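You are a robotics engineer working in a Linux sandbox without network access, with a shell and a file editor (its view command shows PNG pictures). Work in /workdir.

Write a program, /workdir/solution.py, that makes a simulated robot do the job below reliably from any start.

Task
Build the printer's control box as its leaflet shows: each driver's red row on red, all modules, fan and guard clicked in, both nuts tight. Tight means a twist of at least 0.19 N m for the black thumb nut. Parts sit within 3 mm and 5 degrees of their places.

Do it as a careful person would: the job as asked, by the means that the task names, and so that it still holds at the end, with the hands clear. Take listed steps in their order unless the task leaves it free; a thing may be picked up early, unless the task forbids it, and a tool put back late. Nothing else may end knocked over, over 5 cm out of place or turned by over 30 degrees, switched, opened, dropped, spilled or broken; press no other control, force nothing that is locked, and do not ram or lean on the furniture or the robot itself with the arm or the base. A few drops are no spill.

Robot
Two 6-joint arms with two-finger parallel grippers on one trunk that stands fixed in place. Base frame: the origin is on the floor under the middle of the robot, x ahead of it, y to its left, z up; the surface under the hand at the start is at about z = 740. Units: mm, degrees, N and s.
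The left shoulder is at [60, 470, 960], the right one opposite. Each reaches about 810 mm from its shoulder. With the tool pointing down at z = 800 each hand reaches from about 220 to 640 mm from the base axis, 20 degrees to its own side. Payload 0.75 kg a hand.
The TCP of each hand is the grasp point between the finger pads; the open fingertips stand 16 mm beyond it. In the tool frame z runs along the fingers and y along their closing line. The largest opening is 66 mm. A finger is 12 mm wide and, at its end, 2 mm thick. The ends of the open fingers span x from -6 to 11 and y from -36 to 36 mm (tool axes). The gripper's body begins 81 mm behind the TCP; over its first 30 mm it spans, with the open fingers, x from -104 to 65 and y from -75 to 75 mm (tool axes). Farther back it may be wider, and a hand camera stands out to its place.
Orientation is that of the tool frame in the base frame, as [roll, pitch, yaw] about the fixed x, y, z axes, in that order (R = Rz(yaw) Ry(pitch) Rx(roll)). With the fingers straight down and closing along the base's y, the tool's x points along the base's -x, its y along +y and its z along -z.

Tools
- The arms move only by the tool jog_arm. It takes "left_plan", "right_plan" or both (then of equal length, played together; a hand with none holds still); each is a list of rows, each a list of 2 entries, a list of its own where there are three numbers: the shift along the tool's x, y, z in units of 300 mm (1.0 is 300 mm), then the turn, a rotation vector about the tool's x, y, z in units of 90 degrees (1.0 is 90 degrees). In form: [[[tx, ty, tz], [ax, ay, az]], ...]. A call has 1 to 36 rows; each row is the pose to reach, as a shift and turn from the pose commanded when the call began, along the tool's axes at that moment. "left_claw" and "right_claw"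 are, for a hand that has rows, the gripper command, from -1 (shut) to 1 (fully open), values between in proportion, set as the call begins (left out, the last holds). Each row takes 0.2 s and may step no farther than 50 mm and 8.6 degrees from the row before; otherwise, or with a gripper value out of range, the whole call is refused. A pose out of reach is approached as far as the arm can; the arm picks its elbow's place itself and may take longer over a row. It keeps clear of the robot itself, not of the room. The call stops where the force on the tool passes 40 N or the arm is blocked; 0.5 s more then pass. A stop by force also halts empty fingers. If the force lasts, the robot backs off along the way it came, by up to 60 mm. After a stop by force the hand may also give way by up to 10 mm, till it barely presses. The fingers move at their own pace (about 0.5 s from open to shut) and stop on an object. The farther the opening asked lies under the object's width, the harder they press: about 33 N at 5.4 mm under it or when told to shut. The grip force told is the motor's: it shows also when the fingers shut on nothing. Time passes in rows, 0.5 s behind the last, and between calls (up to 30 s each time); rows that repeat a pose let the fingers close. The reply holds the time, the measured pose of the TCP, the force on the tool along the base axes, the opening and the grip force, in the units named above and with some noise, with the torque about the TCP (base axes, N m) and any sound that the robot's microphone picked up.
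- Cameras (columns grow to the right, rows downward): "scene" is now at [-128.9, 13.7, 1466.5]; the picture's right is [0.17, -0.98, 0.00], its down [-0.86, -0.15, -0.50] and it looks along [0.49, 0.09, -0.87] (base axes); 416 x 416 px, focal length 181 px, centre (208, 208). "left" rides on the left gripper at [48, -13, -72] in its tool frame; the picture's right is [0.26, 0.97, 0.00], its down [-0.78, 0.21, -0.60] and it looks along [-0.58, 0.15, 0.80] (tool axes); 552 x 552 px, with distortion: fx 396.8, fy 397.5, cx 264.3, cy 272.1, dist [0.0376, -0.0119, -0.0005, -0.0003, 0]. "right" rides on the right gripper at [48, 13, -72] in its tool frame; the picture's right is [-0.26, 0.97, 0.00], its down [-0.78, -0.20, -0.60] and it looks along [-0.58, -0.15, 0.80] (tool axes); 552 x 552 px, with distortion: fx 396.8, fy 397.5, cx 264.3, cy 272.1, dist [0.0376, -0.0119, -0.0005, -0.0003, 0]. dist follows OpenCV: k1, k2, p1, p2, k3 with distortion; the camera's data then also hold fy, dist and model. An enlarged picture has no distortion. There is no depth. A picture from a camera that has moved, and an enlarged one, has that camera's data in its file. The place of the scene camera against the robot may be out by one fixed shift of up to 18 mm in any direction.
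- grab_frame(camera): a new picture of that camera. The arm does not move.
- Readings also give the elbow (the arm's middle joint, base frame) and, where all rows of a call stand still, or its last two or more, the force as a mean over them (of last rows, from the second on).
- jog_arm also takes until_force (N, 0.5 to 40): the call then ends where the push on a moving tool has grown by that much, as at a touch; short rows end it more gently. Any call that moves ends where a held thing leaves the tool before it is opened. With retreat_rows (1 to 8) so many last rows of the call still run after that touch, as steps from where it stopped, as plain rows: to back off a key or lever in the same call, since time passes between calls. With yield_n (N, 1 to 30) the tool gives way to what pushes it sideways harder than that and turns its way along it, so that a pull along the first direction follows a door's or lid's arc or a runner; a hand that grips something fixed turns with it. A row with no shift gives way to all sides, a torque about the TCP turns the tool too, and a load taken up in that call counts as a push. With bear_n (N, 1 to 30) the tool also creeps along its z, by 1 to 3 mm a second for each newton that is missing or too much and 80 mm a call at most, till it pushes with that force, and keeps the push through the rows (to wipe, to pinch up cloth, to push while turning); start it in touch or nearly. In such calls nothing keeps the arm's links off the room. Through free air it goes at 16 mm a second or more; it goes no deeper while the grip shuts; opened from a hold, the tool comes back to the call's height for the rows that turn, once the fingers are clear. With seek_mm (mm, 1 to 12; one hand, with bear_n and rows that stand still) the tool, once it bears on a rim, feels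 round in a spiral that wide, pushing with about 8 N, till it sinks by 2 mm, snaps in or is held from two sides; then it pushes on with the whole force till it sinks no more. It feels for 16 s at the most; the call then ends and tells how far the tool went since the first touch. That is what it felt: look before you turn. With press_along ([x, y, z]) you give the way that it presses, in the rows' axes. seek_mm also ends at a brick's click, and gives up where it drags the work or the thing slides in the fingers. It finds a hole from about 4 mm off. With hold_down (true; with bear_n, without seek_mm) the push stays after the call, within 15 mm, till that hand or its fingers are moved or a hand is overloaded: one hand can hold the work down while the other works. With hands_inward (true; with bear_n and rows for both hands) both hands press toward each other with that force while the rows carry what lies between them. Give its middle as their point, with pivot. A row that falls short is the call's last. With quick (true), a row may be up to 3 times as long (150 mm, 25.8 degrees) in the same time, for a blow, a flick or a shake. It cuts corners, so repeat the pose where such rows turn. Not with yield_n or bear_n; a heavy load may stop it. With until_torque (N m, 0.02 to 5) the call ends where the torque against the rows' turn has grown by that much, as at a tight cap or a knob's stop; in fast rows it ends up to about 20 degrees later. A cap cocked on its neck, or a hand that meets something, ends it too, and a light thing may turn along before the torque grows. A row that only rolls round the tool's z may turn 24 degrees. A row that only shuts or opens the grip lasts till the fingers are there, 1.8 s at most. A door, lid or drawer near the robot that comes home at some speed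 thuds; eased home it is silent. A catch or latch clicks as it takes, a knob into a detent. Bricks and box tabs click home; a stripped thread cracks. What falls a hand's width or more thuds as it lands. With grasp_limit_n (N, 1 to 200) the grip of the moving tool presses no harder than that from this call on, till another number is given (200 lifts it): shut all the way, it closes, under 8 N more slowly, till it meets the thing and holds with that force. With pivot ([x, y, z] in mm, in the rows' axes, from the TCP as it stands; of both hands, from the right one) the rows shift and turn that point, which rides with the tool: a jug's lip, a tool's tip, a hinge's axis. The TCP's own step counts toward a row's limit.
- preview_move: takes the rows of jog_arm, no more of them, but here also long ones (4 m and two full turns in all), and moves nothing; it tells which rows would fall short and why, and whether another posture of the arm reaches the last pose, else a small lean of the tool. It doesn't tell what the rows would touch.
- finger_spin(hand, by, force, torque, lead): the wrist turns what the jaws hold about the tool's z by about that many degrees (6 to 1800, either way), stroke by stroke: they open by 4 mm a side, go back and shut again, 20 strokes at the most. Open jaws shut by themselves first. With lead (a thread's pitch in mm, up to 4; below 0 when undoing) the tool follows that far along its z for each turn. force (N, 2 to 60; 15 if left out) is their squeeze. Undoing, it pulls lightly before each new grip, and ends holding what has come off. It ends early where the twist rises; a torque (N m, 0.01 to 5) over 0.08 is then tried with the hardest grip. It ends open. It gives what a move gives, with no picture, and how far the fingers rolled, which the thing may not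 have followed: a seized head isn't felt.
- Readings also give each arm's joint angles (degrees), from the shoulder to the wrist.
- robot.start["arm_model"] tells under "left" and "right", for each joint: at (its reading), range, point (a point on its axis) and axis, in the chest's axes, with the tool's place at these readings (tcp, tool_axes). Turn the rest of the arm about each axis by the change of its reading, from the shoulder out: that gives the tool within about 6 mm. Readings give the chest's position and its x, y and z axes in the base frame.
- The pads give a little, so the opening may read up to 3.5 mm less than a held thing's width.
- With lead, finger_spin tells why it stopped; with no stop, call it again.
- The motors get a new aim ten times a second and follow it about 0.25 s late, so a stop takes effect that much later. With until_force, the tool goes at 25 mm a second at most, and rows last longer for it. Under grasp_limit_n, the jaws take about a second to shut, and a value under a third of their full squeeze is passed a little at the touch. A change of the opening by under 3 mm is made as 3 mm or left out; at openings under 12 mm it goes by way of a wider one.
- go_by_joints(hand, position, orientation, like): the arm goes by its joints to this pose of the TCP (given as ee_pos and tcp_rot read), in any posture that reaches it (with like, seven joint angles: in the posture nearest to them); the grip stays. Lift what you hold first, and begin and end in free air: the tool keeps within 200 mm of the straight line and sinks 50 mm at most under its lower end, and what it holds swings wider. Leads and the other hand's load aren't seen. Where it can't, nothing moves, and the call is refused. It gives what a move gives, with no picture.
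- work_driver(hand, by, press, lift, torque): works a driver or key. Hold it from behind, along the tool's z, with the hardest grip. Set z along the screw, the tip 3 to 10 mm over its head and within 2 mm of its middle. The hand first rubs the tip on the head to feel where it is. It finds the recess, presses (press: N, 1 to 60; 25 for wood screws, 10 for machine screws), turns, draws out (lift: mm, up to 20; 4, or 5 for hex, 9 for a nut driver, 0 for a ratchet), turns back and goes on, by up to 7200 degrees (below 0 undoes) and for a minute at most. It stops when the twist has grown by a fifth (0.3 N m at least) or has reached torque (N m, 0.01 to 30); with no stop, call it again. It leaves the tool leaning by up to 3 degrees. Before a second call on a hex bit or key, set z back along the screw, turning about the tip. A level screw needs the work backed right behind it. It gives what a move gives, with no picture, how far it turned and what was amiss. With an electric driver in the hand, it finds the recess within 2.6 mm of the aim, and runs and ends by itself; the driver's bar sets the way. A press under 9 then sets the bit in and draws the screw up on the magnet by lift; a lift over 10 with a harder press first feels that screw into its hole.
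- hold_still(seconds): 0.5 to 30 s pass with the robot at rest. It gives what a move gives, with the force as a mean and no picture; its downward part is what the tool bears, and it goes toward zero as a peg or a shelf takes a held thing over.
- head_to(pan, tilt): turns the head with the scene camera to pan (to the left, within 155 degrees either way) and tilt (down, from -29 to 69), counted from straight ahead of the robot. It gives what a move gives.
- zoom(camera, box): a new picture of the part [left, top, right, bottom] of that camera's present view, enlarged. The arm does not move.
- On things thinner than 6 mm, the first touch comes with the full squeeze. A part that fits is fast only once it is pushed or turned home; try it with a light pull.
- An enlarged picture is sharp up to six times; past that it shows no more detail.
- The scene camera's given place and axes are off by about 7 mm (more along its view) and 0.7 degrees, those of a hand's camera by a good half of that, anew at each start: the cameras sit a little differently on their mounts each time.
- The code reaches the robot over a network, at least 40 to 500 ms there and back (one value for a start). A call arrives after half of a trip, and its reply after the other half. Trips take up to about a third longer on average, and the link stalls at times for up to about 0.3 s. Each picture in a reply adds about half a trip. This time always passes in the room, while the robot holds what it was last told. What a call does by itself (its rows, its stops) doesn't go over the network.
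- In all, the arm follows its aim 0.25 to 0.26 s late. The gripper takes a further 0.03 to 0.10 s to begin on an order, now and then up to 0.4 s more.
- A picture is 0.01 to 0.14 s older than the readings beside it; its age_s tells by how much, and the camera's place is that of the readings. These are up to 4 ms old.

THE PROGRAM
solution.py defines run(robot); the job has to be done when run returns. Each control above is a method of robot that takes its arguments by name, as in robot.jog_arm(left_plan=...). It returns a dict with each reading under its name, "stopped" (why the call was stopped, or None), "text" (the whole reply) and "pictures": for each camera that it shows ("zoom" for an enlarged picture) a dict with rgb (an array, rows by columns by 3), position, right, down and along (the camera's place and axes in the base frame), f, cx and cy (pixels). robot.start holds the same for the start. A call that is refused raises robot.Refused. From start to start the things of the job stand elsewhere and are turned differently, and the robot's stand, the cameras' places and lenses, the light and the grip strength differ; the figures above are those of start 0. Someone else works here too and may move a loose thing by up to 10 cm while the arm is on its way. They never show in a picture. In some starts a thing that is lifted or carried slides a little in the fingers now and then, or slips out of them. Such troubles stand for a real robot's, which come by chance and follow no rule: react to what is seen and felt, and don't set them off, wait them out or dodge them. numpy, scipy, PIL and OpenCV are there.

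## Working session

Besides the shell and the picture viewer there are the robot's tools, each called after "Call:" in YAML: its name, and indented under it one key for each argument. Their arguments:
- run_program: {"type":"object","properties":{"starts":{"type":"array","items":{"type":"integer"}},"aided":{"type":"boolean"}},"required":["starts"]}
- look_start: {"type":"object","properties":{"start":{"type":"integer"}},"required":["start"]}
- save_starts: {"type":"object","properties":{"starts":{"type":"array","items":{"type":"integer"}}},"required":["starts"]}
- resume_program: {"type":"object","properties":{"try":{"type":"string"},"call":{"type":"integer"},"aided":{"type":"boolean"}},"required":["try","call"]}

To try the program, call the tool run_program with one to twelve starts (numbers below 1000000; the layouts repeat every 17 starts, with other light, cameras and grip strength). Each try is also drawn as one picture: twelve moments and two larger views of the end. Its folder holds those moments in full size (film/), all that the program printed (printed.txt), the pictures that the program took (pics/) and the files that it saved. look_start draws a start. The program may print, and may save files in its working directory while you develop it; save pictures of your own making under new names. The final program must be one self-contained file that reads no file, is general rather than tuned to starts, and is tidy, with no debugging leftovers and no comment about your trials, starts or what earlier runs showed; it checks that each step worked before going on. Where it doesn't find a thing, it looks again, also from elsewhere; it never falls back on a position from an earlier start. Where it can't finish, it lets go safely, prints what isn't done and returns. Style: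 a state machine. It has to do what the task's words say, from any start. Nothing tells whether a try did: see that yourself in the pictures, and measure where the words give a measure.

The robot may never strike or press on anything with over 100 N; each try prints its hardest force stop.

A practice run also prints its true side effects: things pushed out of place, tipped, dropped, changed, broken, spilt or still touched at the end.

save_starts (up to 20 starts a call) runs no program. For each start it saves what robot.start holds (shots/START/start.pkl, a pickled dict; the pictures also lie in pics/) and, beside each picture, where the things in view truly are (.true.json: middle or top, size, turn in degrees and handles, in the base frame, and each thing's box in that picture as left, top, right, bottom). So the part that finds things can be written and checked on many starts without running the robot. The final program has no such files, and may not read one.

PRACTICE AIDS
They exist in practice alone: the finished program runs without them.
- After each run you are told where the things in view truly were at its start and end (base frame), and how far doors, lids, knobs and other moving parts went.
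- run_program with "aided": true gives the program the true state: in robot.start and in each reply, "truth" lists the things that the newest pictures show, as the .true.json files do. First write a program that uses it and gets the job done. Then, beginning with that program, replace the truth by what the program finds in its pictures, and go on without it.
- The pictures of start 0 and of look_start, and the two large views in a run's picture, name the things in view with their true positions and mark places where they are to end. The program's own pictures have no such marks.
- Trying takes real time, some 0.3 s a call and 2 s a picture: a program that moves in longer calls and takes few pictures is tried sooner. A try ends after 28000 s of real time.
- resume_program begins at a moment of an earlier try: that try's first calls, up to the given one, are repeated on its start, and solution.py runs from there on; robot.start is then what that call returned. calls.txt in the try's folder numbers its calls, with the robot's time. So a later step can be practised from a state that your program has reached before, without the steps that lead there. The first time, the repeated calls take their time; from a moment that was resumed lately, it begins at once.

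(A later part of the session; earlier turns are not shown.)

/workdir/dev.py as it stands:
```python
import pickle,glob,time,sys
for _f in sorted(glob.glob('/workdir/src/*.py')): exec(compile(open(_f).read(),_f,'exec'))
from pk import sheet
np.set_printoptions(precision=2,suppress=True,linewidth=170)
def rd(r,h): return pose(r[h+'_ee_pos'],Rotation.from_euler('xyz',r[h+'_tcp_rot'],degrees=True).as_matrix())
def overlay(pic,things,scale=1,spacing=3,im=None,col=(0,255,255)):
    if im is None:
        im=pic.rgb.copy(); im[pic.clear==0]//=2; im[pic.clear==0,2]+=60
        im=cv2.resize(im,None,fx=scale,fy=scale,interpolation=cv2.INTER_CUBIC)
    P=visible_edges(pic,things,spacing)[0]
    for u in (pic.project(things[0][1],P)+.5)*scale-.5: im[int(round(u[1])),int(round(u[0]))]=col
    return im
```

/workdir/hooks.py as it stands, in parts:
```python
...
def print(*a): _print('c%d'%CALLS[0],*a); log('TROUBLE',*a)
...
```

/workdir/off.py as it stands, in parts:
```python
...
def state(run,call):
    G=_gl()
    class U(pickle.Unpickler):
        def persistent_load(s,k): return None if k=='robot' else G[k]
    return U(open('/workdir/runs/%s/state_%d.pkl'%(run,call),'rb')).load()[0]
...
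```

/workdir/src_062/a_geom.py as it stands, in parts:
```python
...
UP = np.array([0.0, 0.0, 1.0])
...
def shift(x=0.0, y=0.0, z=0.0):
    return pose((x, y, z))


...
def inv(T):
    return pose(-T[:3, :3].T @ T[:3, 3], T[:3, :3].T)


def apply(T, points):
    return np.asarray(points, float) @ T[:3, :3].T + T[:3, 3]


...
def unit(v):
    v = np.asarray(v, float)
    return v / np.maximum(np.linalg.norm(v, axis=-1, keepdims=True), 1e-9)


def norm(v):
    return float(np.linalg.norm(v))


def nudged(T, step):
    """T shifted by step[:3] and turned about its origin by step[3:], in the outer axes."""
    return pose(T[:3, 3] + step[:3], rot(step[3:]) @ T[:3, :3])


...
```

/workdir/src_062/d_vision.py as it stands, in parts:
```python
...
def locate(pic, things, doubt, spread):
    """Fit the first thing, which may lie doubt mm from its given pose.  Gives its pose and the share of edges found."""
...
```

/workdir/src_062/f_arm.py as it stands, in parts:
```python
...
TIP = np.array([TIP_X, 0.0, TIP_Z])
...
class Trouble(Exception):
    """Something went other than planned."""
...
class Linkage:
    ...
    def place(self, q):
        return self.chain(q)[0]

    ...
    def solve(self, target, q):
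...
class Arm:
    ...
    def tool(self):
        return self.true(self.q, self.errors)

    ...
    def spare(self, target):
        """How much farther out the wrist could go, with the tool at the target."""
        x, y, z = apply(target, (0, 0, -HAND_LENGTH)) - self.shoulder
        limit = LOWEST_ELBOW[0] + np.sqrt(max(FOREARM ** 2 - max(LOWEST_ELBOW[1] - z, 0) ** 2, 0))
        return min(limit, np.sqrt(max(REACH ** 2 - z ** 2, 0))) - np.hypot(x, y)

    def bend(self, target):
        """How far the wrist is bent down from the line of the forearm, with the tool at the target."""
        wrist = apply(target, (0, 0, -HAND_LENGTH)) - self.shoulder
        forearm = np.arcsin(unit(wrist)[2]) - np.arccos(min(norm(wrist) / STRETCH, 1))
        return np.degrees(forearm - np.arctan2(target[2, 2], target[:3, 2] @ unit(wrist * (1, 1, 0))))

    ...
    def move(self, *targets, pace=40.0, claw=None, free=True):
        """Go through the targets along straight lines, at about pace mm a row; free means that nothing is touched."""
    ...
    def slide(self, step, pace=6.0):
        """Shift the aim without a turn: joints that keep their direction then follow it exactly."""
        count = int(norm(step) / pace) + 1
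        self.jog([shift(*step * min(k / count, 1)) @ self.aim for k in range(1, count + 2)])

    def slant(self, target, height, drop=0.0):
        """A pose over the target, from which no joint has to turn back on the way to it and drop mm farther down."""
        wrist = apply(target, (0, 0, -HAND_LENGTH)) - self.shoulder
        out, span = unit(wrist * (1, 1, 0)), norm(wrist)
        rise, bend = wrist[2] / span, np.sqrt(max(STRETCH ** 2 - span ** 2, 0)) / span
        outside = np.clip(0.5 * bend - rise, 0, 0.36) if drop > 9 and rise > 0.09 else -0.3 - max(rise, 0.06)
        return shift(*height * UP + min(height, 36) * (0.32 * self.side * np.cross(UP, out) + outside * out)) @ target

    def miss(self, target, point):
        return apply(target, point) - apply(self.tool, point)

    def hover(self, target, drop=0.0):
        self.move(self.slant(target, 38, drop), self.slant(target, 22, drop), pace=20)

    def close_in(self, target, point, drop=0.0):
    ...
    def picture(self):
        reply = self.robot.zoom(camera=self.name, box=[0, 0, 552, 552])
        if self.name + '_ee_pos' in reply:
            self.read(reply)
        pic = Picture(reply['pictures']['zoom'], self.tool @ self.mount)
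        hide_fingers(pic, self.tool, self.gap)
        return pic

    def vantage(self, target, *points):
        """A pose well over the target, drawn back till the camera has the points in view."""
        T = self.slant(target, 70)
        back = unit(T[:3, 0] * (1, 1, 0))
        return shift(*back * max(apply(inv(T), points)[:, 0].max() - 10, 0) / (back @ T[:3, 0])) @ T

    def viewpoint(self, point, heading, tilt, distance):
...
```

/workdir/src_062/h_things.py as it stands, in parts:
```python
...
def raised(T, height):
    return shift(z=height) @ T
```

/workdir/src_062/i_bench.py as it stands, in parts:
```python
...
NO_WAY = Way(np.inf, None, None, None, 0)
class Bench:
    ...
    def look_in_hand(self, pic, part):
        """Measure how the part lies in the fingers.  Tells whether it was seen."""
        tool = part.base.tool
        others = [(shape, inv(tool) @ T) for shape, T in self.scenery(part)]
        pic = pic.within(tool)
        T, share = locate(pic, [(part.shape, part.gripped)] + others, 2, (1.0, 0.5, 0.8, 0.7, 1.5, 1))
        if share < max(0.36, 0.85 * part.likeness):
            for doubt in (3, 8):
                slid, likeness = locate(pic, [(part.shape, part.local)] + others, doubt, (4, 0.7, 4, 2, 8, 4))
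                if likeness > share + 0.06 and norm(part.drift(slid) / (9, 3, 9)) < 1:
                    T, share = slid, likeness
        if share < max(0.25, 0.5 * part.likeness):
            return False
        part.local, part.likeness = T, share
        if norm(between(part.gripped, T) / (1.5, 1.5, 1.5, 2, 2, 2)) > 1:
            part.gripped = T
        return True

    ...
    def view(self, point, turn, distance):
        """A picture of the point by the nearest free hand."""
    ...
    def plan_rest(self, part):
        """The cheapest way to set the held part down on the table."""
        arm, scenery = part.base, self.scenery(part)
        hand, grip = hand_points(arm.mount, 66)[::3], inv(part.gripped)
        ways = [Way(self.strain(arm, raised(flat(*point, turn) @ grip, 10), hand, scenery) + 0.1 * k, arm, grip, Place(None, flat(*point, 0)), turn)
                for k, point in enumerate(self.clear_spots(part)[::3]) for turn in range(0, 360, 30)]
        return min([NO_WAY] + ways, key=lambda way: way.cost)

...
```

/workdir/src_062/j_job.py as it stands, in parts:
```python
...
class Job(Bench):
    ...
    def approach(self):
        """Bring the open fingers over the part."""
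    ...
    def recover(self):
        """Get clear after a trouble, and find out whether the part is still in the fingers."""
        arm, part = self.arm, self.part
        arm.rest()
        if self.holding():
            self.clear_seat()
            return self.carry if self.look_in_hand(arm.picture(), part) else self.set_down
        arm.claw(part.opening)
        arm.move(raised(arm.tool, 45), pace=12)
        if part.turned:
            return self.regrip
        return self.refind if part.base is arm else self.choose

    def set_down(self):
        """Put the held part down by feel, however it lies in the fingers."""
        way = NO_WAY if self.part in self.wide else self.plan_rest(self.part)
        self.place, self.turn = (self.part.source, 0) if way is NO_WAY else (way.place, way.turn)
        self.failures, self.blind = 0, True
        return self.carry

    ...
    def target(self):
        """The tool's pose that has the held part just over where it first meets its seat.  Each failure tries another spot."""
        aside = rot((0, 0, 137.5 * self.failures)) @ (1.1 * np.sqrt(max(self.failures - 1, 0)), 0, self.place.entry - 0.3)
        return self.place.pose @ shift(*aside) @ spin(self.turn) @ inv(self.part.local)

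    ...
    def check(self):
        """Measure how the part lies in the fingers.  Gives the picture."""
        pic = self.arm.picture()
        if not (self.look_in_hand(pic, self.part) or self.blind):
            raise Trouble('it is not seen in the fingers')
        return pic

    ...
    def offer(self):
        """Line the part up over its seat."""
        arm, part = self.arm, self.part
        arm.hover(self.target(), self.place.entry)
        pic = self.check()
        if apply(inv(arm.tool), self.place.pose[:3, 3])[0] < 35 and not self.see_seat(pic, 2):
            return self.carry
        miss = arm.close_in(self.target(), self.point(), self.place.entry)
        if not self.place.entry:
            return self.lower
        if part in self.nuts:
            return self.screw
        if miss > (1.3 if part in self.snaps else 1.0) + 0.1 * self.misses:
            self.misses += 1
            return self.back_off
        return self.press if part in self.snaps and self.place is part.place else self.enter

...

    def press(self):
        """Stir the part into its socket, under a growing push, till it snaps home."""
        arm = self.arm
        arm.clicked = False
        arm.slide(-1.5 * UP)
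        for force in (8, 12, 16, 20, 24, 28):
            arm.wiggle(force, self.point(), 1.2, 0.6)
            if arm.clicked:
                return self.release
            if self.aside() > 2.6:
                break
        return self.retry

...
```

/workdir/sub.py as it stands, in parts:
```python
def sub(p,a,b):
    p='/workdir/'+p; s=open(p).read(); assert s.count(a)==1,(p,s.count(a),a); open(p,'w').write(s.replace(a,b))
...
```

```bash
cd /workdir; sed -n 695,880p runs/062_start113/log.txt | cut -c1-200
```

```text
-- approach left sleeve r tilt 48 stage 
   <467 jog_arm> right hand out of reach, approached as far as the arm can: row 4 (row 4: the arm can't take that pose from this posture; short by 7.0 mm and 2.0 degrees)
 c467 r move err [-18.24 -27.22 -11.38   0.3   -2.64  -0.99] F[-8. -7.  4.] gap 26.9/0
   v157 c468 look doubt 20 share 0.65 moved [1.15 0.34 0.38 0.13 0.42 0.13] 0.6s
   <469 jog_arm> right hand out of reach, approached as far as the arm can: row 3 (row 3: the arm can't take that pose from this posture; short by 9.0 mm and 2.0 degrees)
 c469 r move err [-98.68 -85.4   41.12   0.4   -2.72  -1.39] F[-7. -5.  6.] gap 26.9/0
   v158 c470 look doubt 3 share 0.63 moved [ 0.   -0.84  0.83  0.01  0.45 -0.32] 0.0s
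-- grasp left sleeve  
 c471 r slide [ 99.75  90.73 -52.2 ] F[-19. -12.   5.] gap 26.9/0
 c472 r slide [ -1.52  -2.37 -14.73] F[-2. -2.  5.] gap 26.9/0
 c473 r slide [ -0.84   0.5  -14.5 ] F[-1. -2.  5.] gap 26.9/0
 c474 r rest  F[13.  9. -4.] gap 11.8/30
 c475 r move err [-1.37 -1.44 -3.26 -0.34  0.86  0.2 ] F[20. 12. -8.] gap 11.8/30
   v159 c476 look_in_hand doubt 2 share 0.73 moved [-0.14  0.44  1.51 -0.2   0.97  0.55] 0.2s
-- carry left sleeve  
   <478 jog_arm> right hand out of reach, approached as far as the arm can: row 5 (row 5: joint 6 at its end (1 is at the shoulder); short by 2.0 mm and 3.0 degrees)
 c478 r move err [ 66.11 -14.06  51.37 -27.96 -15.36 -55.59] F[-1.  1. -7.] gap 11.7/30
   <479 jog_arm> right hand out of reach, approached as far as the arm can: row 2 (row 2: joint 6 at its end (1 is at the shoulder); short by 21.0 mm and 1.0 degrees)
 c479 r move err [ 1.78  1.27 -3.84  2.35 -2.39 -0.75] F[-0. -0. -7.] gap 11.7/30
TROUBLE left sleeve: it found no way there; nothing moved
== state recover at call 480
-- recover left sleeve  
 c481 r rest  F[4. 5. 1.] gap 11.7/30
 c482 r rest  F[-2. -4. -2.] gap 11.7/30
 c483 r move err [-3.02  1.02 -1.12  0.09 -0.26 -0.32] F[ 2. -0. -7.] gap 11.7/31
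   v160 c484 look_in_hand doubt 2 share 0.80 moved [-0.2  -0.08  0.31 -0.07  0.01  0.19] 0.3s
-- carry left sleeve  
 c485 r move err [ 0.72 -0.68  1.32 -0.19 -0.1   0.78] proud [17.71 -3.43 60.97] F[3. 1. 4.] gap 11.5/30
== state offer at call 485
-- offer left sleeve  
 c486 r move err [-0.79  1.92  0.13  0.11 -0.   -0.17] proud [ 8.3  -3.23 21.85] F[-11.  -9.   4.] gap 11.5/30
   v161 c487 look_in_hand doubt 2 share 0.86 moved [-0.56 -0.22  0.21  0.06  0.24 -0.17] 0.3s
 c488 r slide [  1.77   2.51 -11.5 ] proud [ 5.85 -1.44 11.76] F[-11. -10.   5.] gap 11.5/30
 c489 r slide [ 0.76  3.04 -7.06] proud [3.13 0.33 3.66] F[-11.  -9.   6.] gap 11.5/30
 c490 r slide [-0.64  1.82 -2.16] proud [ 1.2  -0.17  1.17] F[-10.  -9.   5.] gap 11.5/30
 c491 r slide [ 0.06  0.74 -1.47] proud [0.6  0.39 0.18] F[-8. -8.  5.] gap 11.5/30
 c491 r close_in miss [-0.39  0.6  -0.48] askew [ 0.01 -0.58 -0.2 ] proud [0.6  0.39 0.18] F[-8. -8.  5.] gap 11.5/30
-- lower left sleeve  
 c492 r slide [-0.  -0.  -2.5] proud [-0.8   0.7   0.23] F[-11.  -8.   7.] gap 11.5/30
-- release left sleeve  
 c493 r rest  proud [-1.02  1.01  0.54] F[-2. -1. -1.] gap 11.5/30
 c494 r claw 27.5 proud [-0.14  0.88  0.42] F[ 0. -0. -1.] gap 27.5/0
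 c495 r move err [-0.19 -0.37 -1.52 -0.16 -0.01 -0.19] F[13. 10. -8.] gap 27.5/0
== state choose at call 495
-- choose left sleeve  @1283s
   <497 jog_arm> right hand out of reach, approached as far as the arm can: row 7 (row 7: joint 6 at its end (1 is at the shoulder); short by 8.0 mm and 3.0 degrees)
 c497 r move err [ 16.33  29.11 -11.81  -7.92  -4.51  -2.57] F[-3.  1. -7.] gap 27.5/0
== state approach at call 497
-- approach left sleeve l tilt 12  
 c498 l move err [ 0.3   0.15 -1.63  0.08  0.44 -0.2 ] F[-16.  17.  -1.] gap 27.0/0
   v162 c499 look doubt 20 share 0.89 moved [ 2.63  2.99  0.11  0.    0.08 -0.  ] 0.3s
 c500 l move err [ 0.99  0.78 -1.06  0.21 -0.04  0.27] F[-15.  17.   2.] gap 27.0/0
   v163 c501 look doubt 3 share 0.85 moved [-0.16 -0.02  0.78 -0.03  0.02  0.  ] 0.2s
-- grasp left sleeve  
 c502 l slide [-1.39 -7.11 -9.28] F[-13.  18.   3.] gap 27.0/0
 c503 l slide [  0.95  -3.11 -12.67] F[-14.  18.   4.] gap 27.0/0
 c504 l slide [  0.47  -1.34 -10.48] F[-14.  18.   3.] gap 27.0/0
 c505 l rest  F[  8. -11.  -1.] gap 12.5/30
 c506 l move err [-0.01  0.54  0.06  0.14  0.14  0.  ] F[-1.  2. -7.] gap 12.5/30
   v164 c507 look_in_hand doubt 2 share 0.84 moved [-0.27  0.1  -0.44 -0.2  -0.1   0.09] 0.3s
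-- carry left sleeve  
 c508 l move err [ 0.46  0.25 -1.43 -0.29 -0.24 -0.46] F[  9. -10.  -3.] gap 12.5/30
   v165 c509 look_in_hand doubt 2 share 0.66 moved [-0.25 -0.   -0.5  -0.08 -0.21  0.03] 0.9s
   v166 c509 look_in_hand doubt 3 share 0.66 moved [ 0.05 -0.11 -0.16  0.11 -0.19 -0.09] 0.5s
   v167 c509 look_in_hand doubt 8 share 0.66 moved [ 0.05 -0.11 -0.16  0.11 -0.19 -0.09] 0.5s
   v168 c509 look doubt 10 share 0.60 moved [ 0.46  0.1   0.84 -0.16 -0.17  0.21] 0.3s
== state offer at call 509
-- offer left sleeve  
 c510 l move err [-1.69  1.73 -0.73  0.46  0.27 -0.42] proud [ 0.69  8.52 71.36] F[ 2. -3.  6.] gap 12.5/30
   v169 c511 look_in_hand doubt 2 share 0.61 moved [-0.28  0.12 -0.39 -0.24 -0.14  0.1 ] 0.3s
   v170 c511 look doubt 2 share 0.57 moved [ 0.23  0.26  1.15 -0.02 -0.24 -0.07] 0.1s
 c512 l slide [-2.73 -0.9  -9.68] proud [ 0.92  5.4  61.19] F[ 3. -3.  5.] gap 12.5/30
 c513 l slide [-2.57  0.09 -6.11] proud [ 0.11  2.89 54.72] F[ 2. -2.  5.] gap 12.5/30
 c514 l slide [-1.56 -0.29 -2.83] proud [ 0.24  1.16 51.54] F[ 2. -2.  6.] gap 12.5/30
 c515 l slide [-0.69  0.1  -1.44] proud [ 0.86  0.19 50.14] F[ 2. -2.  8.] gap 12.5/30
 c515 l close_in miss [-0.22  0.85 -0.04] askew [ 0.59  0.22 -0.38] proud [ 0.86  0.19 50.14] F[ 2. -2.  8.] gap 12.5/30
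-- enter left sleeve  
 c516 l wiggle 3.5 proud [ 1.69  0.18 50.24] F[-1.  1.  8.] gap 12.5/30
 c517 l wiggle 3.5 proud [ 1.98  0.9  49.94] F[-3.  4.  8.] gap 12.5/30
-- retry left sleeve  
-- back_off left sleeve  
 c518 l rest  proud [ 2.6   1.11 50.04] F[ 4. -5. -0.] gap 12.5/30
 c519 l move err [-0.51  1.23 -0.14  0.17  0.11  0.1 ] proud [ 1.26  0.65 68.27] F[ 1.  1. -9.] gap 12.5/30
== state offer at call 519
-- offer left sleeve  
 c520 l move err [-0.42 -0.52  0.09 -0.25  0.23  0.14] proud [ 3.38  9.74 72.14] F[ 2. -3.  6.] gap 12.5/30
   v171 c521 look_in_hand doubt 2 share 0.64 moved [-0.09  0.08 -0.52 -0.24  0.13  0.11] 0.4s
   v172 c521 look doubt 2 share 0.59 moved [-0.14 -0.1   1.22 -0.02 -0.24 -0.01] 0.1s
 c522 l slide [ -4.11   1.51 -11.11] proud [ 2.08  6.41 61.22] F[ 3. -2.  4.] gap 12.5/30
 c523 l slide [-3.61  1.21 -6.14] proud [ 0.5   1.81 54.65] F[ 3. -2.  5.] gap 12.5/30
 c524 l slide [-0.49  0.13 -2.76] proud [ 0.49  1.9  52.66] F[ 3. -2.  6.] gap 12.5/30
 c525 l slide [-1.44  0.32 -2.57] proud [-0.25  1.12 49.68] F[ 2. -2.  5.] gap 12.5/30
 c525 l close_in miss [-1.11 -0.29  0.42] askew [-0.02  0.39  0.14] proud [-0.25  1.12 49.68] F[ 2. -2.  5.] gap 12.5/30
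-- enter left sleeve  
 c526 l wiggle 3.5 proud [-1.1   1.01 45.89] F[-2.  3.  2.] gap 12.3/30
   v173 c527 look_in_hand doubt 2 share 0.57 moved [-0.34 -0.11 -0.76 -0.04 -0.93  0.01] 0.3s
-- lower left sleeve  
 c528 l slide [ -0.  -0. -14.] proud [ 0.06  1.29 35.32] F[ 2. -2.  6.] gap 12.3/30
 c529 l slide [ -0.  -0. -14.] proud [-0.12  1.09 21.08] F[ 2. -2.  6.] gap 12.3/30
 c530 l slide [ -0.  -0. -14.] proud [-0.17  0.54  6.74] F[-0. -2.  6.] gap 12.3/30
 c531 l slide [-0.   -0.   -6.24] proud [-0.49  0.74  0.27] F[-1.  1.  8.] gap 12.3/30
   v174 c532 look_in_hand doubt 2 share 0.33 moved [-0.78  0.17  0.03 -0.21 -0.17  0.09] 0.3s
   v175 c532 look_in_hand doubt 3 share 0.37 moved [-1.17  0.45  1.44 -0.28  0.21  0.26] 0.3s
   v176 c532 look_in_hand doubt 8 share 0.35 moved [-0.97  0.45  1.75 -0.32  0.98  0.31] 0.4s
 c533 l slide [-0.  -0.  -2.5] proud [ 0.05  1.4  -0.51] F[-1. -0. 14.] gap 12.3/30
-- release left sleeve  
 c534 l rest  proud [ 0.07  1.36 -0.51] F[-2.  0.  2.] gap 12.3/31
 c535 l claw 27.5 proud [-0.03  1.68 -0.41] F[ 0. -1. -1.] gap 27.4/0
 c536 l move err [ 0.61  0.36  0.02 -0.1  -0.21  0.33] F[  7. -10.  -5.] gap 27.4/0
   v177 c537 look doubt 6 share 0.62 moved [-0.09  0.3   1.89  0.02 -0.16  0.09] 0.5s
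   v178 c537 release doubt 2 share 0.50 moved [ 0.4   0.35  0.04 -1.03  0.63 -0.  ] 0.0s
== state choose at call 537
-- choose left sleeve  @1395s
 c538 l move err [ 0.95 -0.85 -0.51 -0.22  0.16 -0.28] F[-6. -3. -8.] gap 27.4/0
== state approach at call 538
-- approach right sleeve r tilt 30  
 c540 r move err [-0.19 -0.23  4.72  0.48 -0.06  0.3 ] F[-15.  -8.   0.] gap 27.5/0
   v179 c541 look doubt 20 share 0.65 moved [-1.72 -1.19  1.2   0.26  0.38  1.34] 0.5s
 c542 r move err [ 0.07 -1.09  0.13  0.1  -0.27 -0.08] F[-9. -5.  3.] gap 27.5/0
   v180 c543 look doubt 3 share 0.65 moved [-0.09  0.    0.93  0.17  0.45 -0.12] 1.2s
-- grasp right sleeve  
 c544 r slide [  1.68   7.09 -11.4 ] F[-21. -13.   2.] gap 27.5/0
 c545 r slide [ -0.91   1.87 -14.39] F[-21. -13.   3.] gap 27.5/0
 c546 r slide [ 1.14  2.42 -8.72] F[-21. -13.   3.] gap 27.5/0
 c547 r rest  F[-12.  -7.  -1.] gap 11.8/30
 c548 r move err [1.91 1.08 3.9  0.15 0.23 0.31] F[26. 15. -4.] gap 11.8/29
   v181 c549 look_in_hand doubt 2 share 0.91 moved [-1.31  0.07  1.13 -0.15  0.14  0.17] 0.6s
-- carry right sleeve  
   <551 jog_arm> right hand out of reach, approached as far as the arm can: row 7 (row 7: joint 6 at its end (1 is at the shoulder); short by 6.0 mm and 4.0 degrees)
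 c551 r move err [ 62.5    2.85 -11.64  -2.03 -26.44 -36.02] F[ 0. -1. -8.] gap 11.8/30
   <552 jog_arm> right hand out of reach, approached as far as the arm can: row 1 (row 1: joint 6 at its end (1 is at the shoulder); short by 12.0 mm and 1.0 degrees)
 c552 r move err [  0.03  -1.13 -40.28   1.33  -0.57  -1.28] F[-0. -0. -8.] gap 11.8/30
TROUBLE right sleeve: it found no way there; nothing moved
== state recover at call 553
-- recover right sleeve  
 c554 r rest  F[ 5.  5. -0.] gap 11.8/30
 c555 r rest  F[3. 4. 1.] gap 11.8/30
   <556 jog_arm> right hand out of reach, approached as far as the arm can: row 5 (row 5: joint 6 at its end (1 is at the shoulder); short by 4.0 mm and 1.0 degrees)
 c556 r move err [-4.03  1.68 -4.06  0.11 -0.77  0.03] F[ 1.  0. -8.] gap 11.8/30
   v182 c557 look_in_hand doubt 2 share 0.93 moved [ 0.07  0.02  0.29 -0.04  0.12  0.05] 0.3s
-- carry right sleeve  
 c558 r move err [-0.87  1.78  0.6  -0.21 -0.44  0.96] F[-8. -7. -0.] gap 11.8/30
   v183 c559 look_in_hand doubt 2 share 0.65 moved [-0.35  0.38  0.42 -0.35 -0.24  0.4 ] 0.4s
   v184 c559 look_in_hand doubt 3 share 0.65 moved [-0.46  0.37  0.2  -0.24 -0.35  0.54] 0.3s
   v185 c559 look_in_hand doubt 8 share 0.65 moved [-0.46  0.36  0.19 -0.24 -0.34  0.54] 0.3s
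   v186 c559 look doubt 10 share 0.63 moved [-1.61 -1.01  0.79  0.13 -0.28 -0.27] 0.3s
== state offer at call 559
-- offer right sleeve  
 c560 r move err [-1.85  1.78  0.83  0.07 -0.25  0.41] proud [-2.75  8.65 72.89] F[2. 1. 5.] gap 11.8/30
   v187 c561 look_in_hand doubt 2 share 0.66 moved [-0.01  0.54  0.07 -0.44 -0.    0.51] 0.4s
 c562 r slide [ -2.88  -1.84 -11.96] proud [-0.94  4.29 60.71] F[1. 0. 5.] gap 11.8/30
 c563 r slide [-1.43 -0.73 -5.63] proud [ 0.07  3.05 54.65] F[2. 1. 4.] gap 11.8/30
 c564 r slide [-1.73  0.13 -2.77] proud [-0.15  1.23 52.05] F[2. 2. 5.] gap 11.8/30
 c565 r slide [-0.75 -0.13 -1.95] proud [ 0.35  0.6  50.62] F[2. 1. 5.] gap 11.8/30
 c565 r close_in miss [-0.61  0.33 -0.53] askew [-0.21 -0.12  0.52] proud [ 0.35  0.6  50.62] F[2. 1. 5.] gap 11.8/30
-- enter right sleeve  
 c566 r wiggle 3.5 proud [ 0.88 -0.06 47.67] F[-1.  1.  3.] gap 11.8/30
   v188 c567 look_in_hand doubt 2 share 0.68 moved [-0.77 -0.19  0.75  0.23 -0.96 -0.26] 0.6s
 c568 r wiggle 3.5 proud [-0.08 -0.22 45.52] F[1. 1. 5.] gap 11.8/30
   v189 c569 look_in_hand doubt 2 share 0.70 moved [-0.71 -0.12  0.65  0.17 -1.03 -0.19] 0.4s
-- lower right sleeve  
 c570 r slide [ -0.  -0. -14.] proud [-0.19  0.17 32.96] F[2. 2. 5.] gap 11.8/30
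 c571 r slide [ -0.  -0. -14.] proud [-0.13  0.33 18.4 ] F[0. 1. 5.] gap 11.8/30
 c572 r slide [ -0.  -0. -14.] proud [-0.25  0.26  4.77] F[2. 3. 5.] gap 11.8/30
 c573 r slide [-0.   -0.   -4.27] proud [-0.21  0.05  0.03] F[-0. -0.  4.] gap 11.8/30
   v190 c574 look_in_hand doubt 2 share 0.33 moved [-0.46  0.42  0.23 -0.3  -1.14  0.34] 0.4s
   v191 c574 look_in_hand doubt 3 share 0.57 moved [-2.89 -0.52  2.9   0.12 -1.91 -0.25] 0.3s
   v192 c574 look_in_hand doubt 8 share 0.58 moved [-2.89 -0.52  2.89  0.13 -1.93 -0.26] 0.4s
 c575 r slide [-0.  -0.  -2.5] proud [-4.37 -0.55 -1.32] F[-3. -5. 10.] gap 11.8/30
-- release right sleeve  
 c576 r rest  proud [-4.36 -0.52 -0.72] F[-3. -4.  0.] gap 11.8/30
 c577 r claw 27.5 proud [-4.16 -1.01 -0.74] F[2. 0. 1.] gap 27.8/0
 c578 r move err [ 0.93 -0.04  0.02 -0.26  0.18  0.12] F[ 7.  9. -7.] gap 27.8/0
   v193 c579 look doubt 6 share 0.57 moved [ 0.27 -0.07  1.35  0.08 -0.43 -0.15] 0.5s
   v194 c579 release doubt 2 share 0.44 moved [ 0.01  0.11  0.43  0.56 -0.31  0.  ] 0.0s
== state choose at call 579
-- choose right sleeve  @1521s
   <581 jog_arm> right hand out of reach, approached as far as the arm can: row 7 (row 7: joint 6 at its end (1 is at the shoulder); short by 13.0 mm and 5.0 degrees)
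 c581 r move err [  2.54  24.98 -11.17  -8.33  -3.65  -3.12] F[-6.  1. -8.] gap 27.8/0
-- preview hood  
 c582 l move err [ 0.1   2.   -0.76  0.01  0.21 -0.14] F[-7. 14. -2.] gap 65.9/0
   v195 c583 look doubt 10 share 0.70 moved [ 1.2   0.55  1.43 -0.05  0.1   0.34] 0.5s
== state approach at call 583
-- approach hood l tilt 6  
 c584 l move err [-1.33 -0.46 -0.14 -0.04  0.02  0.12] F[-24.   5.  -3.] gap 59.0/0
   v196 c585 look doubt 20 share 0.62 moved [ 1.75 -0.59 -0.89  0.03 -0.12 -0.42] 0.5s
```

```bash
cd /workdir; cat sub.py; cat > e1.py <<'E'
from sub import *
sub('src/i_bench.py','''            for doubt in (3, 8):
                slid, likeness = locate(pic, [(part.shape, part.local)] + others, doubt, (4, 0.7, 4, 2, 8, 4))
''','''            for sunk, doubt in ((0, 3), (4, 3), (0, 8)):
                guess = inv(tool) @ raised(part.pose, -sunk)
                slid, likeness = locate(pic, [(part.shape, guess)] + others, doubt, (4, 0.7, 4, 2, 8, 4))
''')
sub('src/f_arm.py','''        """A pose well over the target, drawn back till the camera has the points in view."""
        T = self.slant(target, 70)
        back = unit(T[:3, 0] * (1, 1, 0))
        return shift(*back * max(apply(inv(T), points)[:, 0].max() - 10, 0) / (back @ T[:3, 0])) @ T
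''','''        """A pose well over the target, drawn back till the camera has the points in view, with the wrist kept bent."""
        across = np.cross(UP, unit((target[:3, 3] - self.shoulder) * (1, 1, 0)))
        for dip in range(0, 31, 2):
            T = nudged(self.slant(target, 70), np.r_[0, 0, 0, dip * across])
            back = unit(T[:3, 0] * (1, 1, 0))
            T = shift(*back * max(apply(inv(T), points)[:, 0].max() - 10, 0) / (back @ T[:3, 0])) @ T
            if self.bend(T) > 16:
                break
        return T
''')
sub('src/f_arm.py','''        self.move(self.slant(target, 38, drop), self.slant(target, 22, drop), pace=20)
''','''        over = self.slant(target, 22, drop)
        self.move(self.slant(target, 38, drop), over, pace=20)
        if norm(self.miss(over, TIP)) > 30:
            raise Trouble(f'the {self.name} arm did not get there')
''')
sub('src/j_job.py','''            return self.carry if self.look_in_hand(arm.picture(), part) else self.set_down
''','''            self.blind = not self.look_in_hand(arm.picture(), part)
            return self.set_down if self.blind and part not in self.modules else self.carry
''')
sub('src/j_job.py','''        way = NO_WAY if self.part in self.wide else self.plan_rest(self.part)
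''','''        way = NO_WAY if self.part in (*self.wide, *self.modules) else self.plan_rest(self.part)
''')
sub('src/j_job.py','''        pic = self.check()
        if apply(inv(arm.tool)''','''        if self.blind and not self.place.entry:
            return self.feel_down
        pic = self.check()
        if apply(inv(arm.tool)''')
sub('src/j_job.py','''    def press(self):
''','''    def feel_down(self):
        """Come down in short steps till the table takes the part."""
        arm = self.arm
        for _ in range(12):
            before = arm.tool[2, 3]
            arm.slide(arm.miss(self.target(), TIP) * (0.4, 0.4, 0) - 4 * UP, 3)
            if before - arm.tool[2, 3] < 1.5 and arm.force[2] > 10:
                break
        return self.release

    def press(self):
''')
E
python e1.py; grep -n "def nudged" -A8 src/a_geom.py; sed -n 1,75p src/e_fingers.py
```

```text
def sub(p,a,b):
    p='/workdir/'+p; s=open(p).read(); assert s.count(a)==1,(p,s.count(a),a); open(p,'w').write(s.replace(a,b))
def cut(p,a,b,new):
    p='/workdir/'+p; s=open(p).read(); i=s.index(a); k=s.index(b,i) if b else len(s); open(p,'w').write(s[:i]+new+s[k:])
82:def nudged(T, step):
83-    """T shifted by step[:3] and turned about its origin by step[3:], in the outer axes."""
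84-    return pose(T[:3, 3] + step[:3], rot(step[3:]) @ T[:3, :3])
85-
86-
87-def between(A, B):
88-    """The step for which nudged(A, step) is B."""
89-    return np.r_[B[:3, 3] - A[:3, 3], rotvec(B[:3, :3] @ A[:3, :3].T)]


# ---------------------------------------------------------------- the fingers as their own camera sees them

MOUNTS = {'left': pose((48.2, -12.7, -73.9), rot((-31.16, -23.98, 72.44))),
          'right': pose((48.2, 13.3, -73.9), rot((-25.69, -33.37, 100.8)))}
TIP_X, TIP_Z = 2.1, 16.0
# Corners of a finger in the tool frame, with y counted outward from its pad.
TIP_FRONT, TIP_BACK, TIP_OUTER = (7.03, -0.06, 16), (-2.85, 0, 16.4), (7.03, 2.44, 16)
SHANK_OUTER, SHANK_BACK = (15.17, 19.65, -24), (-17.21, 3.95, -24)
BLADE = np.array([TIP_FRONT, TIP_BACK, TIP_OUTER, (-2.85, 2.5, 16.4), (17, 4.5, -33), (17, 23.5, -33), (-28, 6.5, -54), (-28, 25, -54)])
KNUCKLE = np.array([(x, y, z) for x, z in ((13, -30), (23, -42), (27, -49), (22, -66), (-28, -54)) for y in (5 - (z + 33) / 8.5, 26.5)])


def finger(points, side, gap):
    return np.asarray(points, float) * (1, side, 1) + (0, side * gap / 2, 0)


def hide_fingers(pic, tool, gap):
    for side in (-1, 1):
        for piece in (BLADE, KNUCKLE):
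            pic.hide(tool, finger(piece, side, gap), 2 + pic.f / 300)


def lattice(low, high, spacing):
    return np.stack(np.meshgrid(*(np.linspace(a, b, int((b - a) / spacing) + 2) for a, b in zip(low, high))), 3).reshape(-1, 3)


def hand_points(mount, gap):
    """Points all over the fingers, the camera and the gripper's body, in the tool frame."""
    share = np.r_[np.linspace(0, 0.5, 8), 0.65, 0.8, 1][:, None, None]
    blade = (BLADE[:4] + share * (BLADE[[4, 6, 5, 7]] - BLADE[:4])).reshape(-1, 3)
    fingers = [finger(np.vstack([blade, KNUCKLE]), side, gap) for side in (-1, 1)]
    return np.vstack(fingers + [apply(mount, lattice((-22, -22, -20), (22, 22, 0), 14)), lattice((-104, -75, -111), (65, 75, -81), 31)])


def finger_edges(gap):
    """Points on the fingers' outlines, the outlines' directions, and the way into the finger."""
    points, ways, inward = [], [], []
    for side in (-1, 1):
        for a, b, count, way_in in ((TIP_FRONT, TIP_BACK, 8, (0, 1, -1)), (TIP_BACK, SHANK_BACK, 16, (1, 1, 0)),
                                    (TIP_OUTER, SHANK_OUTER, 16, (-1, -1, 0))):
            a, b = finger([a, b], side, gap)
            points += list(a + (b - a) * np.linspace(0.1, 0.9, count)[:, None])
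            ways += [unit(b - a)] * count
            inward += [np.multiply(way_in, (1, side, 1))] * count
    return np.array(points), np.array(ways), np.array(inward)


def fit_mount(shots, nominal):
    """The camera's pose on the tool, from (picture data, opening) pairs; and the share of edges found."""
    pics = [(Picture(data, nominal), gap) for data, gap in shots]
    base = np.diag(1 / np.array([4, 4, 4, 0.4, 0.4, 0.4]) ** 2)
    brighter = unit((1, 0.1, -0.15))
    to_camera = nominal[:3, 3]
    frame = start = pose(to_camera)
    for reach in (40, 24, 12, 5, 3):
        rows = []
        for pic, gap in pics:
            points, ways, inward = finger_edges(gap)
            points = points - to_camera
            pixels = pic.project(frame, points)
            across = unit(pic.project(frame, points + 0.1 * ways) - pixels)[:, ::-1] * (1, -1)
            across *= -np.sign(((pic.project(frame, points + 0.1 * inward) - pixels) * across).sum(1))[:, None]
            where, strength = edge_profiles(pic, pixels, across, np.tile(brighter, (len(pixels), 1)), reach)
            inner = cv2.remap(pic.tones[..., 0], (pixels[:, None] + (where[..., None] - 3) * across[:, None]).astype('f4'), None, cv2.INTER_LINEAR)
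            rows.append((np.einsum('nk,nki->ni', across, pic.motion(frame, points)), where,
                         strength * pic.shows(pixels)[:, None] / (1 + (inner / 70) ** 4)))
        J, where, strength = (np.vstack(part) for part in zip(*rows))
        step = np.zeros(6)
        for width in np.geomspace(0.7 * reach, 1.0, 10):
            miss, weight = nearest_peaks(where, strength, J @ step, width)
            step += np.linalg.solve(J.T @ (J * weight[:, None]) + base, J.T @ (weight * miss) + base @ (between(frame, start) - step))
        frame = nudged(frame, step)
    return start @ inv(frame) @ nominal, nearest_peaks(where, strength, J @ step, 1.5)[1].mean()
```

```bash
cd /workdir; grep "== state choose" runs/062_start113/log.txt | tr '\n' ' '; ./B 062_start113 466 "
_lih=Bench.look_in_hand; NB=[0]
def lih(s,pic,part):
    if part.name=='right sleeve' and NB[0]<2:
        NB[0]+=1; return False
    return _lih(s,pic,part)
Bench.look_in_hand=lih
UNTIL=lambda j,n: j.part is j.hood"; ls runs/062_start113/state_46*
```

```text
== state choose at call 71 == state choose at call 104 == state choose at call 139 == state choose at call 166 == state choose at call 200 == state choose at call 233 == state choose at call 259 == state choose at call 293 == state choose at call 319 == state choose at call 352 == state choose at call 378 == state choose at call 404 == state choose at call 438 == state choose at call 464 == state choose at call 466 == state choose at call 495 == state choose at call 537 == state choose at call 579 == state choose at call 617 == state choose at call 641 == state choose at call 753 == state choose at call 779 == state choose at call 890 == state choose at call 893 == state choose at call 920 == state choose at call 922 == state choose at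 call 943 == state choose at call 971 runs/062_start113/state_464.pkl
runs/062_start113/state_466.pkl
```

Call:
resume_program:
  try: "062_start113"
  call: 466

```text
start 113: the program ran to its end; ended at 1134 s after 121 calls; force stops 0; side effects: none; picture: runs/063_start113/film.png
truly, at the start (base frame, mm): steel base plate middle [465.0, 70.0, 775.0], turned -94.0 degrees; main board middle [347.0, 300.0, 766.0], turned -107.0 degrees; vented hood middle [631.0, 330.0, 772.0], turned -89.0 degrees; spacer sleeve middle [674.0, -55.0, 766.0], turned 65.0 degrees; spacer sleeve middle [653.0, -103.0, 766.0], turned 65.0 degrees; motor driver middle [513.0, -150.0, 761.0], turned -112.0 degrees; motor driver middle [498.0, -187.0, 761.0], turned -112.0 degrees; motor driver middle [483.0, -224.0, 761.0], turned -112.0 degrees; motor driver middle [468.0, -261.0, 761.0], turned -112.0 degrees; motor driver middle [425.0, -244.0, 761.0], turned -112.0 degrees; radio module middle [471.0, -133.0, 757.0], turned -112.0 degrees; heat sink middle [456.0, -170.0, 758.0], turned -112.0 degrees; heater relay middle [441.0, -207.0, 759.0], turned -112.0 degrees; terminal block middle [428.0, -115.0, 759.0], turned -112.0 degrees; terminal block middle [413.0, -152.0, 759.0], turned -112.0 degrees; red blade fuse middle [398.0, -189.0, 760.0], turned -112.0 degrees
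truly, at the end (base frame, mm): steel base plate middle [306.0, 44.0, 775.0], turned -88.0 degrees; main board middle [306.0, 43.0, 770.0], turned -88.0 degrees; vented hood middle [631.0, 330.0, 772.0], turned -89.0 degrees; spacer sleeve middle [304.0, 123.0, 780.0], turned 120.0 degrees; spacer sleeve middle [309.0, -36.0, 780.0], turned 104.0 degrees; motor driver middle [348.0, 44.0, 774.0], turned -88.0 degrees; motor driver middle [349.0, 15.0, 774.0], turned -88.0 degrees; motor driver middle [350.0, -13.0, 774.0], turned -87.0 degrees; heat sink middle [306.0, 43.0, 771.0], turned -87.0 degrees; heater relay middle [307.0, 1.0, 772.0], turned -88.0 degrees; terminal block middle [261.0, 103.0, 772.0], turned -88.0 degrees; terminal block middle [262.0, 71.0, 772.0], turned -87.0 degrees; red blade fuse middle [265.0, 10.0, 772.0], turned -88.0 degrees; yellow blade fuse middle [266.0, -20.0, 772.0], turned -88.0 degrees; cooling fan middle [633.0, 161.0, 750.0], turned -77.0 degrees; fan guard middle [631.0, 70.0, 745.0], turned -120.0 degrees
c534 right sleeve: it is not seen in the fingers
```

```bash
cd /workdir; grep -v "look" runs/063_start113/log.txt | cut -c1-170 | awk '/^--|TROUBLE|</ || /move/' | head -70; grep -A14 feel_down runs/063_start113/log.txt | cut -c1-150
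```

```text
-- approach left sleeve r tilt 48 stage 
   <467 jog_arm> right hand out of reach, approached as far as the arm can: row 4 (row 4: the arm can't take that pose from this posture; short by 4.0 mm and 1.0 degrees)
 c467 r move err [-24.91 -35.63 -10.24   1.43  -5.95  -2.02] F[-7. -8.  4.] gap 26.9/0
   <468 jog_arm> right hand out of reach, approached as far as the arm can: row 1 (row 1: the arm can't take that pose from this posture; short by 18.0 mm and 1.0 degrees
 c468 r move err [  0.49  -1.04 -58.55  -0.52   0.08  -0.29] F[ 6.  3. -6.] gap 26.9/0
 c470 r move err [-4.84  3.58  1.64 -0.2  -0.13  0.23] F[-10.  -7.   3.] gap 26.9/0
 c472 r move err [-1.74  4.48  0.08  0.09 -0.1   0.43] F[-17. -13.   5.] gap 26.9/0
-- grasp left sleeve  
 c478 r move err [-0.97 -2.19 -1.76 -0.17  0.36 -0.25] F[21. 14. -7.] gap 11.8/30
-- carry left sleeve  
 c480 r move err [-0.18 -0.23 -2.46  0.22 -0.45  0.22] proud [17.04 -3.52 57.26] F[-5. -3.  4.] gap 11.8/30
-- offer left sleeve  
 c481 r move err [ 2.59  1.03  3.19  0.   -0.16 -0.01] proud [ 9.34  0.49 24.89] F[-11.  -9.   4.] gap 11.8/30
-- lower left sleeve  
-- release left sleeve  
 c490 r move err [-1.93 -1.75 -1.53 -0.21  0.18 -0.17] F[10.  7. -8.] gap 27.8/0
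-- choose left sleeve  @31s
 c491 r move err [ 0.95 -0.24 -1.07  0.58  0.22 -0.55] F[ 3.  0. -3.] gap 27.8/0
-- approach left sleeve l tilt 12  
 c492 l move err [-0.09  0.25 -0.64  0.29  0.52  0.12] F[-15.  18.  -2.] gap 27.0/0
 c494 l move err [ 0.75  0.43 -4.79  0.13  0.16 -0.07] F[-14.  18.   2.] gap 27.0/0
-- grasp left sleeve  
 c500 l move err [ 0.68  0.25  1.18 -0.21 -0.22  0.  ] F[-1. -2. -7.] gap 12.5/30
-- carry left sleeve  
 c502 l move err [-0.26 -0.59 -1.61 -0.12  0.19  0.13] F[  9. -10.  -1.] gap 12.5/30
-- offer left sleeve  
 c504 l move err [-0.24 -0.27  0.85 -0.1   0.06  0.04] proud [ 3.07  9.99 72.93] F[ 4. -2.  5.] gap 12.5/30
-- enter left sleeve  
-- lower left sleeve  
-- release left sleeve  
 c522 l move err [ 0.02  0.08 -0.4   0.14  0.16 -0.1 ] F[  7. -11.  -5.] gap 27.5/0
   v18 c523 release doubt 2 share 0.40 moved [ 0.51  0.25  0.41 -0.88  0.79 -0.  ] 0.0s
-- choose left sleeve  @103s
 c524 l move err [-2.67  0.21 -1.83 -0.51  0.06  0.03] F[-6. -4. -9.] gap 27.5/0
-- approach right sleeve r tilt 30  
 c525 r move err [-2.63 -1.73 -1.98 -0.33  0.06  0.07] F[-14.  -8.   2.] gap 27.8/0
 c527 r move err [ 2.51  0.52  0.81  0.3  -0.3   0.02] F[-20. -12.   3.] gap 27.8/0
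-- grasp right sleeve  
 c533 r move err [ 1.22  0.57  0.64 -0.19  0.11  0.02] F[-1.  1. -7.] gap 12.0/30
TROUBLE right sleeve: it is not seen in the fingers
-- recover right sleeve  
 c537 r move err [ 0.43 -0.67  2.6  -0.03 -0.14 -0.38] F[ 9.  5. -6.] gap 12.0/30
-- set_down right sleeve  
-- carry right sleeve  
 c539 r move err [ 0.25 -1.61 -4.08 -0.2   0.38 -0.12] proud [ -8.15 -17.07  55.6 ] F[2. 2. 4.] gap 11.8/30
-- offer right sleeve  
 c540 r move err [-1.01  0.75  2.21  0.03 -0.19 -0.15] proud [-5.85 -8.59 23.92] F[-12.  -5.   4.] gap 11.8/30
-- feel_down right sleeve  
-- release right sleeve  
 c554 r move err [-0.09 -0.37 -0.66 -0.39 -0.18 -0.  ] F[ 1. -0. -8.] gap 27.8/0
-- choose right sleeve  @156s
-- approach right sleeve r tilt 18  
 c555 r move err [-1.35  2.1  -0.4   0.39  0.    0.45] F[-15.  -8.   0.] gap 27.8/0
 c557 r move err [ 0.49  1.25  1.3   0.06 -0.21 -0.02] F[-15.  -7.   3.] gap 27.8/0
-- grasp right sleeve  
 c563 r move err [ 0.45 -0.01  0.27 -0.15  0.28  0.25] F[-0. -0. -8.] gap 12.5/30
-- carry right sleeve  
 c565 r move err [-2.08 -1.15 -1.93 -0.23 -0.13  0.44] F[ 7. 10. -2.] gap 12.5/30
-- offer right sleeve  
 c567 r move err [-3.12 -0.6  -3.06 -0.07 -0.2   0.09] proud [-1.22  6.48 69.  ] F[ 0. -1.  4.] gap 12.5/30
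-- enter right sleeve  
-- lower right sleeve  
-- release right sleeve  
 c585 r move err [ 3.17 -1.12 -0.3  -0.02  0.18  0.14] F[ 7. 11. -5.] gap 27.4/0
   v34 c586 release doubt 2 share 0.52 moved [-0.61  0.46  0.35  0.36  0.33  0.  ] 0.0s
-- choose right sleeve  @252s
 c587 r move err [ 0.03  1.36  1.97 -0.04 -0.16 -0.17] F[-5.  3. -7.] gap 27.4/0
-- preview hood  
-- feel_down right sleeve  
 c541 r slide [ 2.37  3.45 -4.  ] proud [-3.32 -5.46 19.72] F[-13.  -5.   4.] gap 11.8/30
 c542 r slide [ 1.36  2.19 -4.  ] proud [-1.9  -3.39 15.81] F[-13.  -4.   4.] gap 11.8/30
 c543 r slide [ 0.79  1.36 -4.  ] proud [-1.45 -2.34 10.71] F[-12.  -4.   4.] gap 11.8/30
 c544 r slide [ 0.6   0.93 -4.  ] proud [ 0.22 -0.69  7.7 ] F[-11.  -6.   4.] gap 11.8/29
 c545 r slide [-0.06  0.28 -4.  ] proud [ 0.56 -0.26  3.99] F[-12.  -5.   5.] gap 11.8/30
 c546 r slide [-0.19  0.1  -4.  ] proud [1.86 0.09 1.57] F[-7. -4.  4.] gap 11.8/30
 c547 r slide [-0.66 -0.01 -4.  ] proud [ 1.76  0.23 -2.24] F[-6. -1.  4.] gap 11.8/30
 c548 r slide [-0.62 -0.07 -4.  ] proud [ 2.92  1.03 -3.66] F[3. 2. 5.] gap 11.8/30
 c549 r slide [-1.02 -0.35 -4.  ] proud [ 3.93  1.36 -4.68] F[-1. -0.  8.] gap 11.8/30
 c550 r slide [-1.35 -0.46 -4.  ] proud [ 5.19  1.85 -4.9 ] F[7. 3. 9.] gap 11.8/30
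 c551 r slide [-1.76 -0.63 -4.  ] proud [ 5.98  2.2  -4.83] F[ 8.  2. 12.] gap 11.8/30
-- release right sleeve  
 c552 r rest  proud [ 6.32  2.11 -4.43] F[ 2.  1. -2.] gap 11.8/30
 c553 r claw 27.5 proud [ 6.87  2.98 -4.12] F[ 4.  1. -1.] gap 27.8/0
```

```bash
cd /workdir; sed -i 's/< 1.5 and arm.force\[2\] > 10:/< 1.5 and arm.force[2] > 7:/' src/j_job.py; cat > g1.py <<'E'
from off import *
j=state('063_start113',466); a=j.arm; p=j.part
print(a.name,a.q,a.linkage.low,a.linkage.high); print(a.tool)
class Stop(Exception): pass
def jog(aims,claw=None):
    q=a.q
    for T in aims:
        q=a.linkage.solve(T,q); print(T[:3,3],q,'bend %.0f spare %.0f'%(a.bend(T),a.spare(T)))
    raise Stop
a.jog=jog
try: j.approach()
except Stop: pass
E
python g1.py; grep -n "^46[6-9]" runs/063_start113/calls.txt; ls runs/063_start113 | head -30
```

```text
right [ 31.16  28.64 103.5  -35.23  -4.48  33.77] [-175. -104.    2. -175. -105. -175.] [175.  70. 178. 175. 126. 175.]
[[  -0.52   -0.56    0.65  552.99]
 [  -0.37    0.83    0.42 -171.09]
 [  -0.77   -0.02   -0.64  864.82]
 [   0.      0.      0.      1.  ]]
[ 551.67 -162.65  878.  ] [ 31.09  28.29 102.83 -35.12  -4.73  33.61] bend -3 spare 178
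[ 551.67 -162.65  878.  ] [ 31.09  28.29 102.83 -35.12  -4.73  33.61] bend -3 spare 178
[ 551.67 -162.65  878.  ] [ 31.09  28.29 102.83 -35.12  -4.73  33.61] bend -3 spare 178
[ 562.68 -156.72  879.33] [ 31.78  29.87  98.13  20.17   1.39 -21.3 ] bend 2 spare 161
[ 578.23 -136.16  885.64] [32.33 33.12 88.95  8.19 10.17 -8.59] bend 10 spare 129
[ 586.87 -125.95  888.78] [32.63 35.19 83.5   6.34 15.16 -6.39] bend 15 spare 112
[ 586.87 -125.95  888.78] [32.63 35.19 83.5   6.34 15.16 -6.39] bend 15 spare 112
[ 586.87 -125.95  888.78] [32.63 35.19 83.5   6.34 15.16 -6.39] bend 15 spare 112
[ 586.87 -125.95  888.78] [32.63 35.19 83.5   6.34 15.16 -6.39] bend 15 spare 112
[ 586.87 -125.95  888.78] [32.63 35.19 83.5   6.34 15.16 -6.39] bend 15 spare 112
466:466 911.8 s zoom
467:467 913.4 s jog_arm
468:468 914.5 s jog_arm
469:469 917.3 s go_by_joints
calls.txt
film
film.png
log.txt
pics
printed.txt
solution.py
state_466.pkl
state_480.pkl
state_490.pkl
state_491.pkl
state_503.pkl
state_523.pkl
state_524.pkl
state_534.pkl
state_539.pkl
state_554.pkl
state_566.pkl
state_586.pkl
v000.jpg
v001.jpg
v002.jpg
v003.jpg
v004.jpg
v005.jpg
v006.jpg
v007.jpg
v008.jpg
v009.jpg
v010.jpg
```

```bash
cd /workdir; ./B 062_start113 464 "
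_lih=Bench.look_in_hand; NB=[0]
def lih(s,pic,part):
    if part.name=='left nut' and NB[0]<2:
        NB[0]+=1; return False
    return _lih(s,pic,part)
Bench.look_in_hand=lih
UNTIL=lambda j,n: j.part is j.nuts[0] and n=='screw'"
```

```text
(no output)
```

Call:
resume_program:
  try: "062_start113"
  call: 464

```text
start 113: the program ran to its end; ended at 1252 s after 184 calls; force stops 0; side effects: cb nut2 is still touched; picture: runs/064_start113/film.png
truly, at the start (base frame, mm): steel base plate middle [465.0, 70.0, 775.0], turned -94.0 degrees; main board middle [347.0, 300.0, 766.0], turned -107.0 degrees; vented hood middle [631.0, 330.0, 772.0], turned -89.0 degrees; spacer sleeve middle [674.0, -55.0, 766.0], turned 65.0 degrees; spacer sleeve middle [653.0, -103.0, 766.0], turned 65.0 degrees; motor driver middle [513.0, -150.0, 761.0], turned -112.0 degrees; motor driver middle [498.0, -187.0, 761.0], turned -112.0 degrees; motor driver middle [483.0, -224.0, 761.0], turned -112.0 degrees; motor driver middle [468.0, -261.0, 761.0], turned -112.0 degrees; motor driver middle [425.0, -244.0, 761.0], turned -112.0 degrees; radio module middle [471.0, -133.0, 757.0], turned -112.0 degrees; heat sink middle [456.0, -170.0, 758.0], turned -112.0 degrees; heater relay middle [441.0, -207.0, 759.0], turned -112.0 degrees; terminal block middle [428.0, -115.0, 759.0], turned -112.0 degrees; terminal block middle [413.0, -152.0, 759.0], turned -112.0 degrees; red blade fuse middle [398.0, -189.0, 760.0], turned -112.0 degrees
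truly, at the end (base frame, mm): steel base plate middle [305.0, 44.0, 775.0], turned -88.0 degrees; main board middle [305.0, 43.0, 770.0], turned -88.0 degrees; vented hood middle [306.0, 43.0, 780.0], turned -88.0 degrees; spacer sleeve middle [302.0, 123.0, 780.0], turned 120.0 degrees; spacer sleeve middle [308.0, -36.0, 780.0], turned 132.0 degrees; terminal block middle [262.0, 71.0, 772.0], turned -87.0 degrees; cooling fan middle [633.0, 161.0, 750.0], turned -77.0 degrees; fan guard middle [631.0, 70.0, 745.0], turned -120.0 degrees; black thumb nut middle [573.0, -115.0, 747.0], turned 108.0 degrees; black thumb nut middle [303.0, 124.0, 816.0], turned 129.0 degrees; board rest middle [347.0, 300.0, 747.0], turned -107.0 degrees; module holder middle [443.0, -193.0, 748.0], turned -113.0 degrees; poppy pane middle [433.0, -430.0, 792.0], turned -90.0 degrees; poppy pane middle [469.0, -430.0, 792.0], turned -90.0 degrees; poppy pane middle [505.0, -430.0, 792.0], turned -90.0 degrees; peg strip middle [663.0, -80.0, 750.0], turned -114.0 degrees
c592 left nut: it is not seen in the fingers
```

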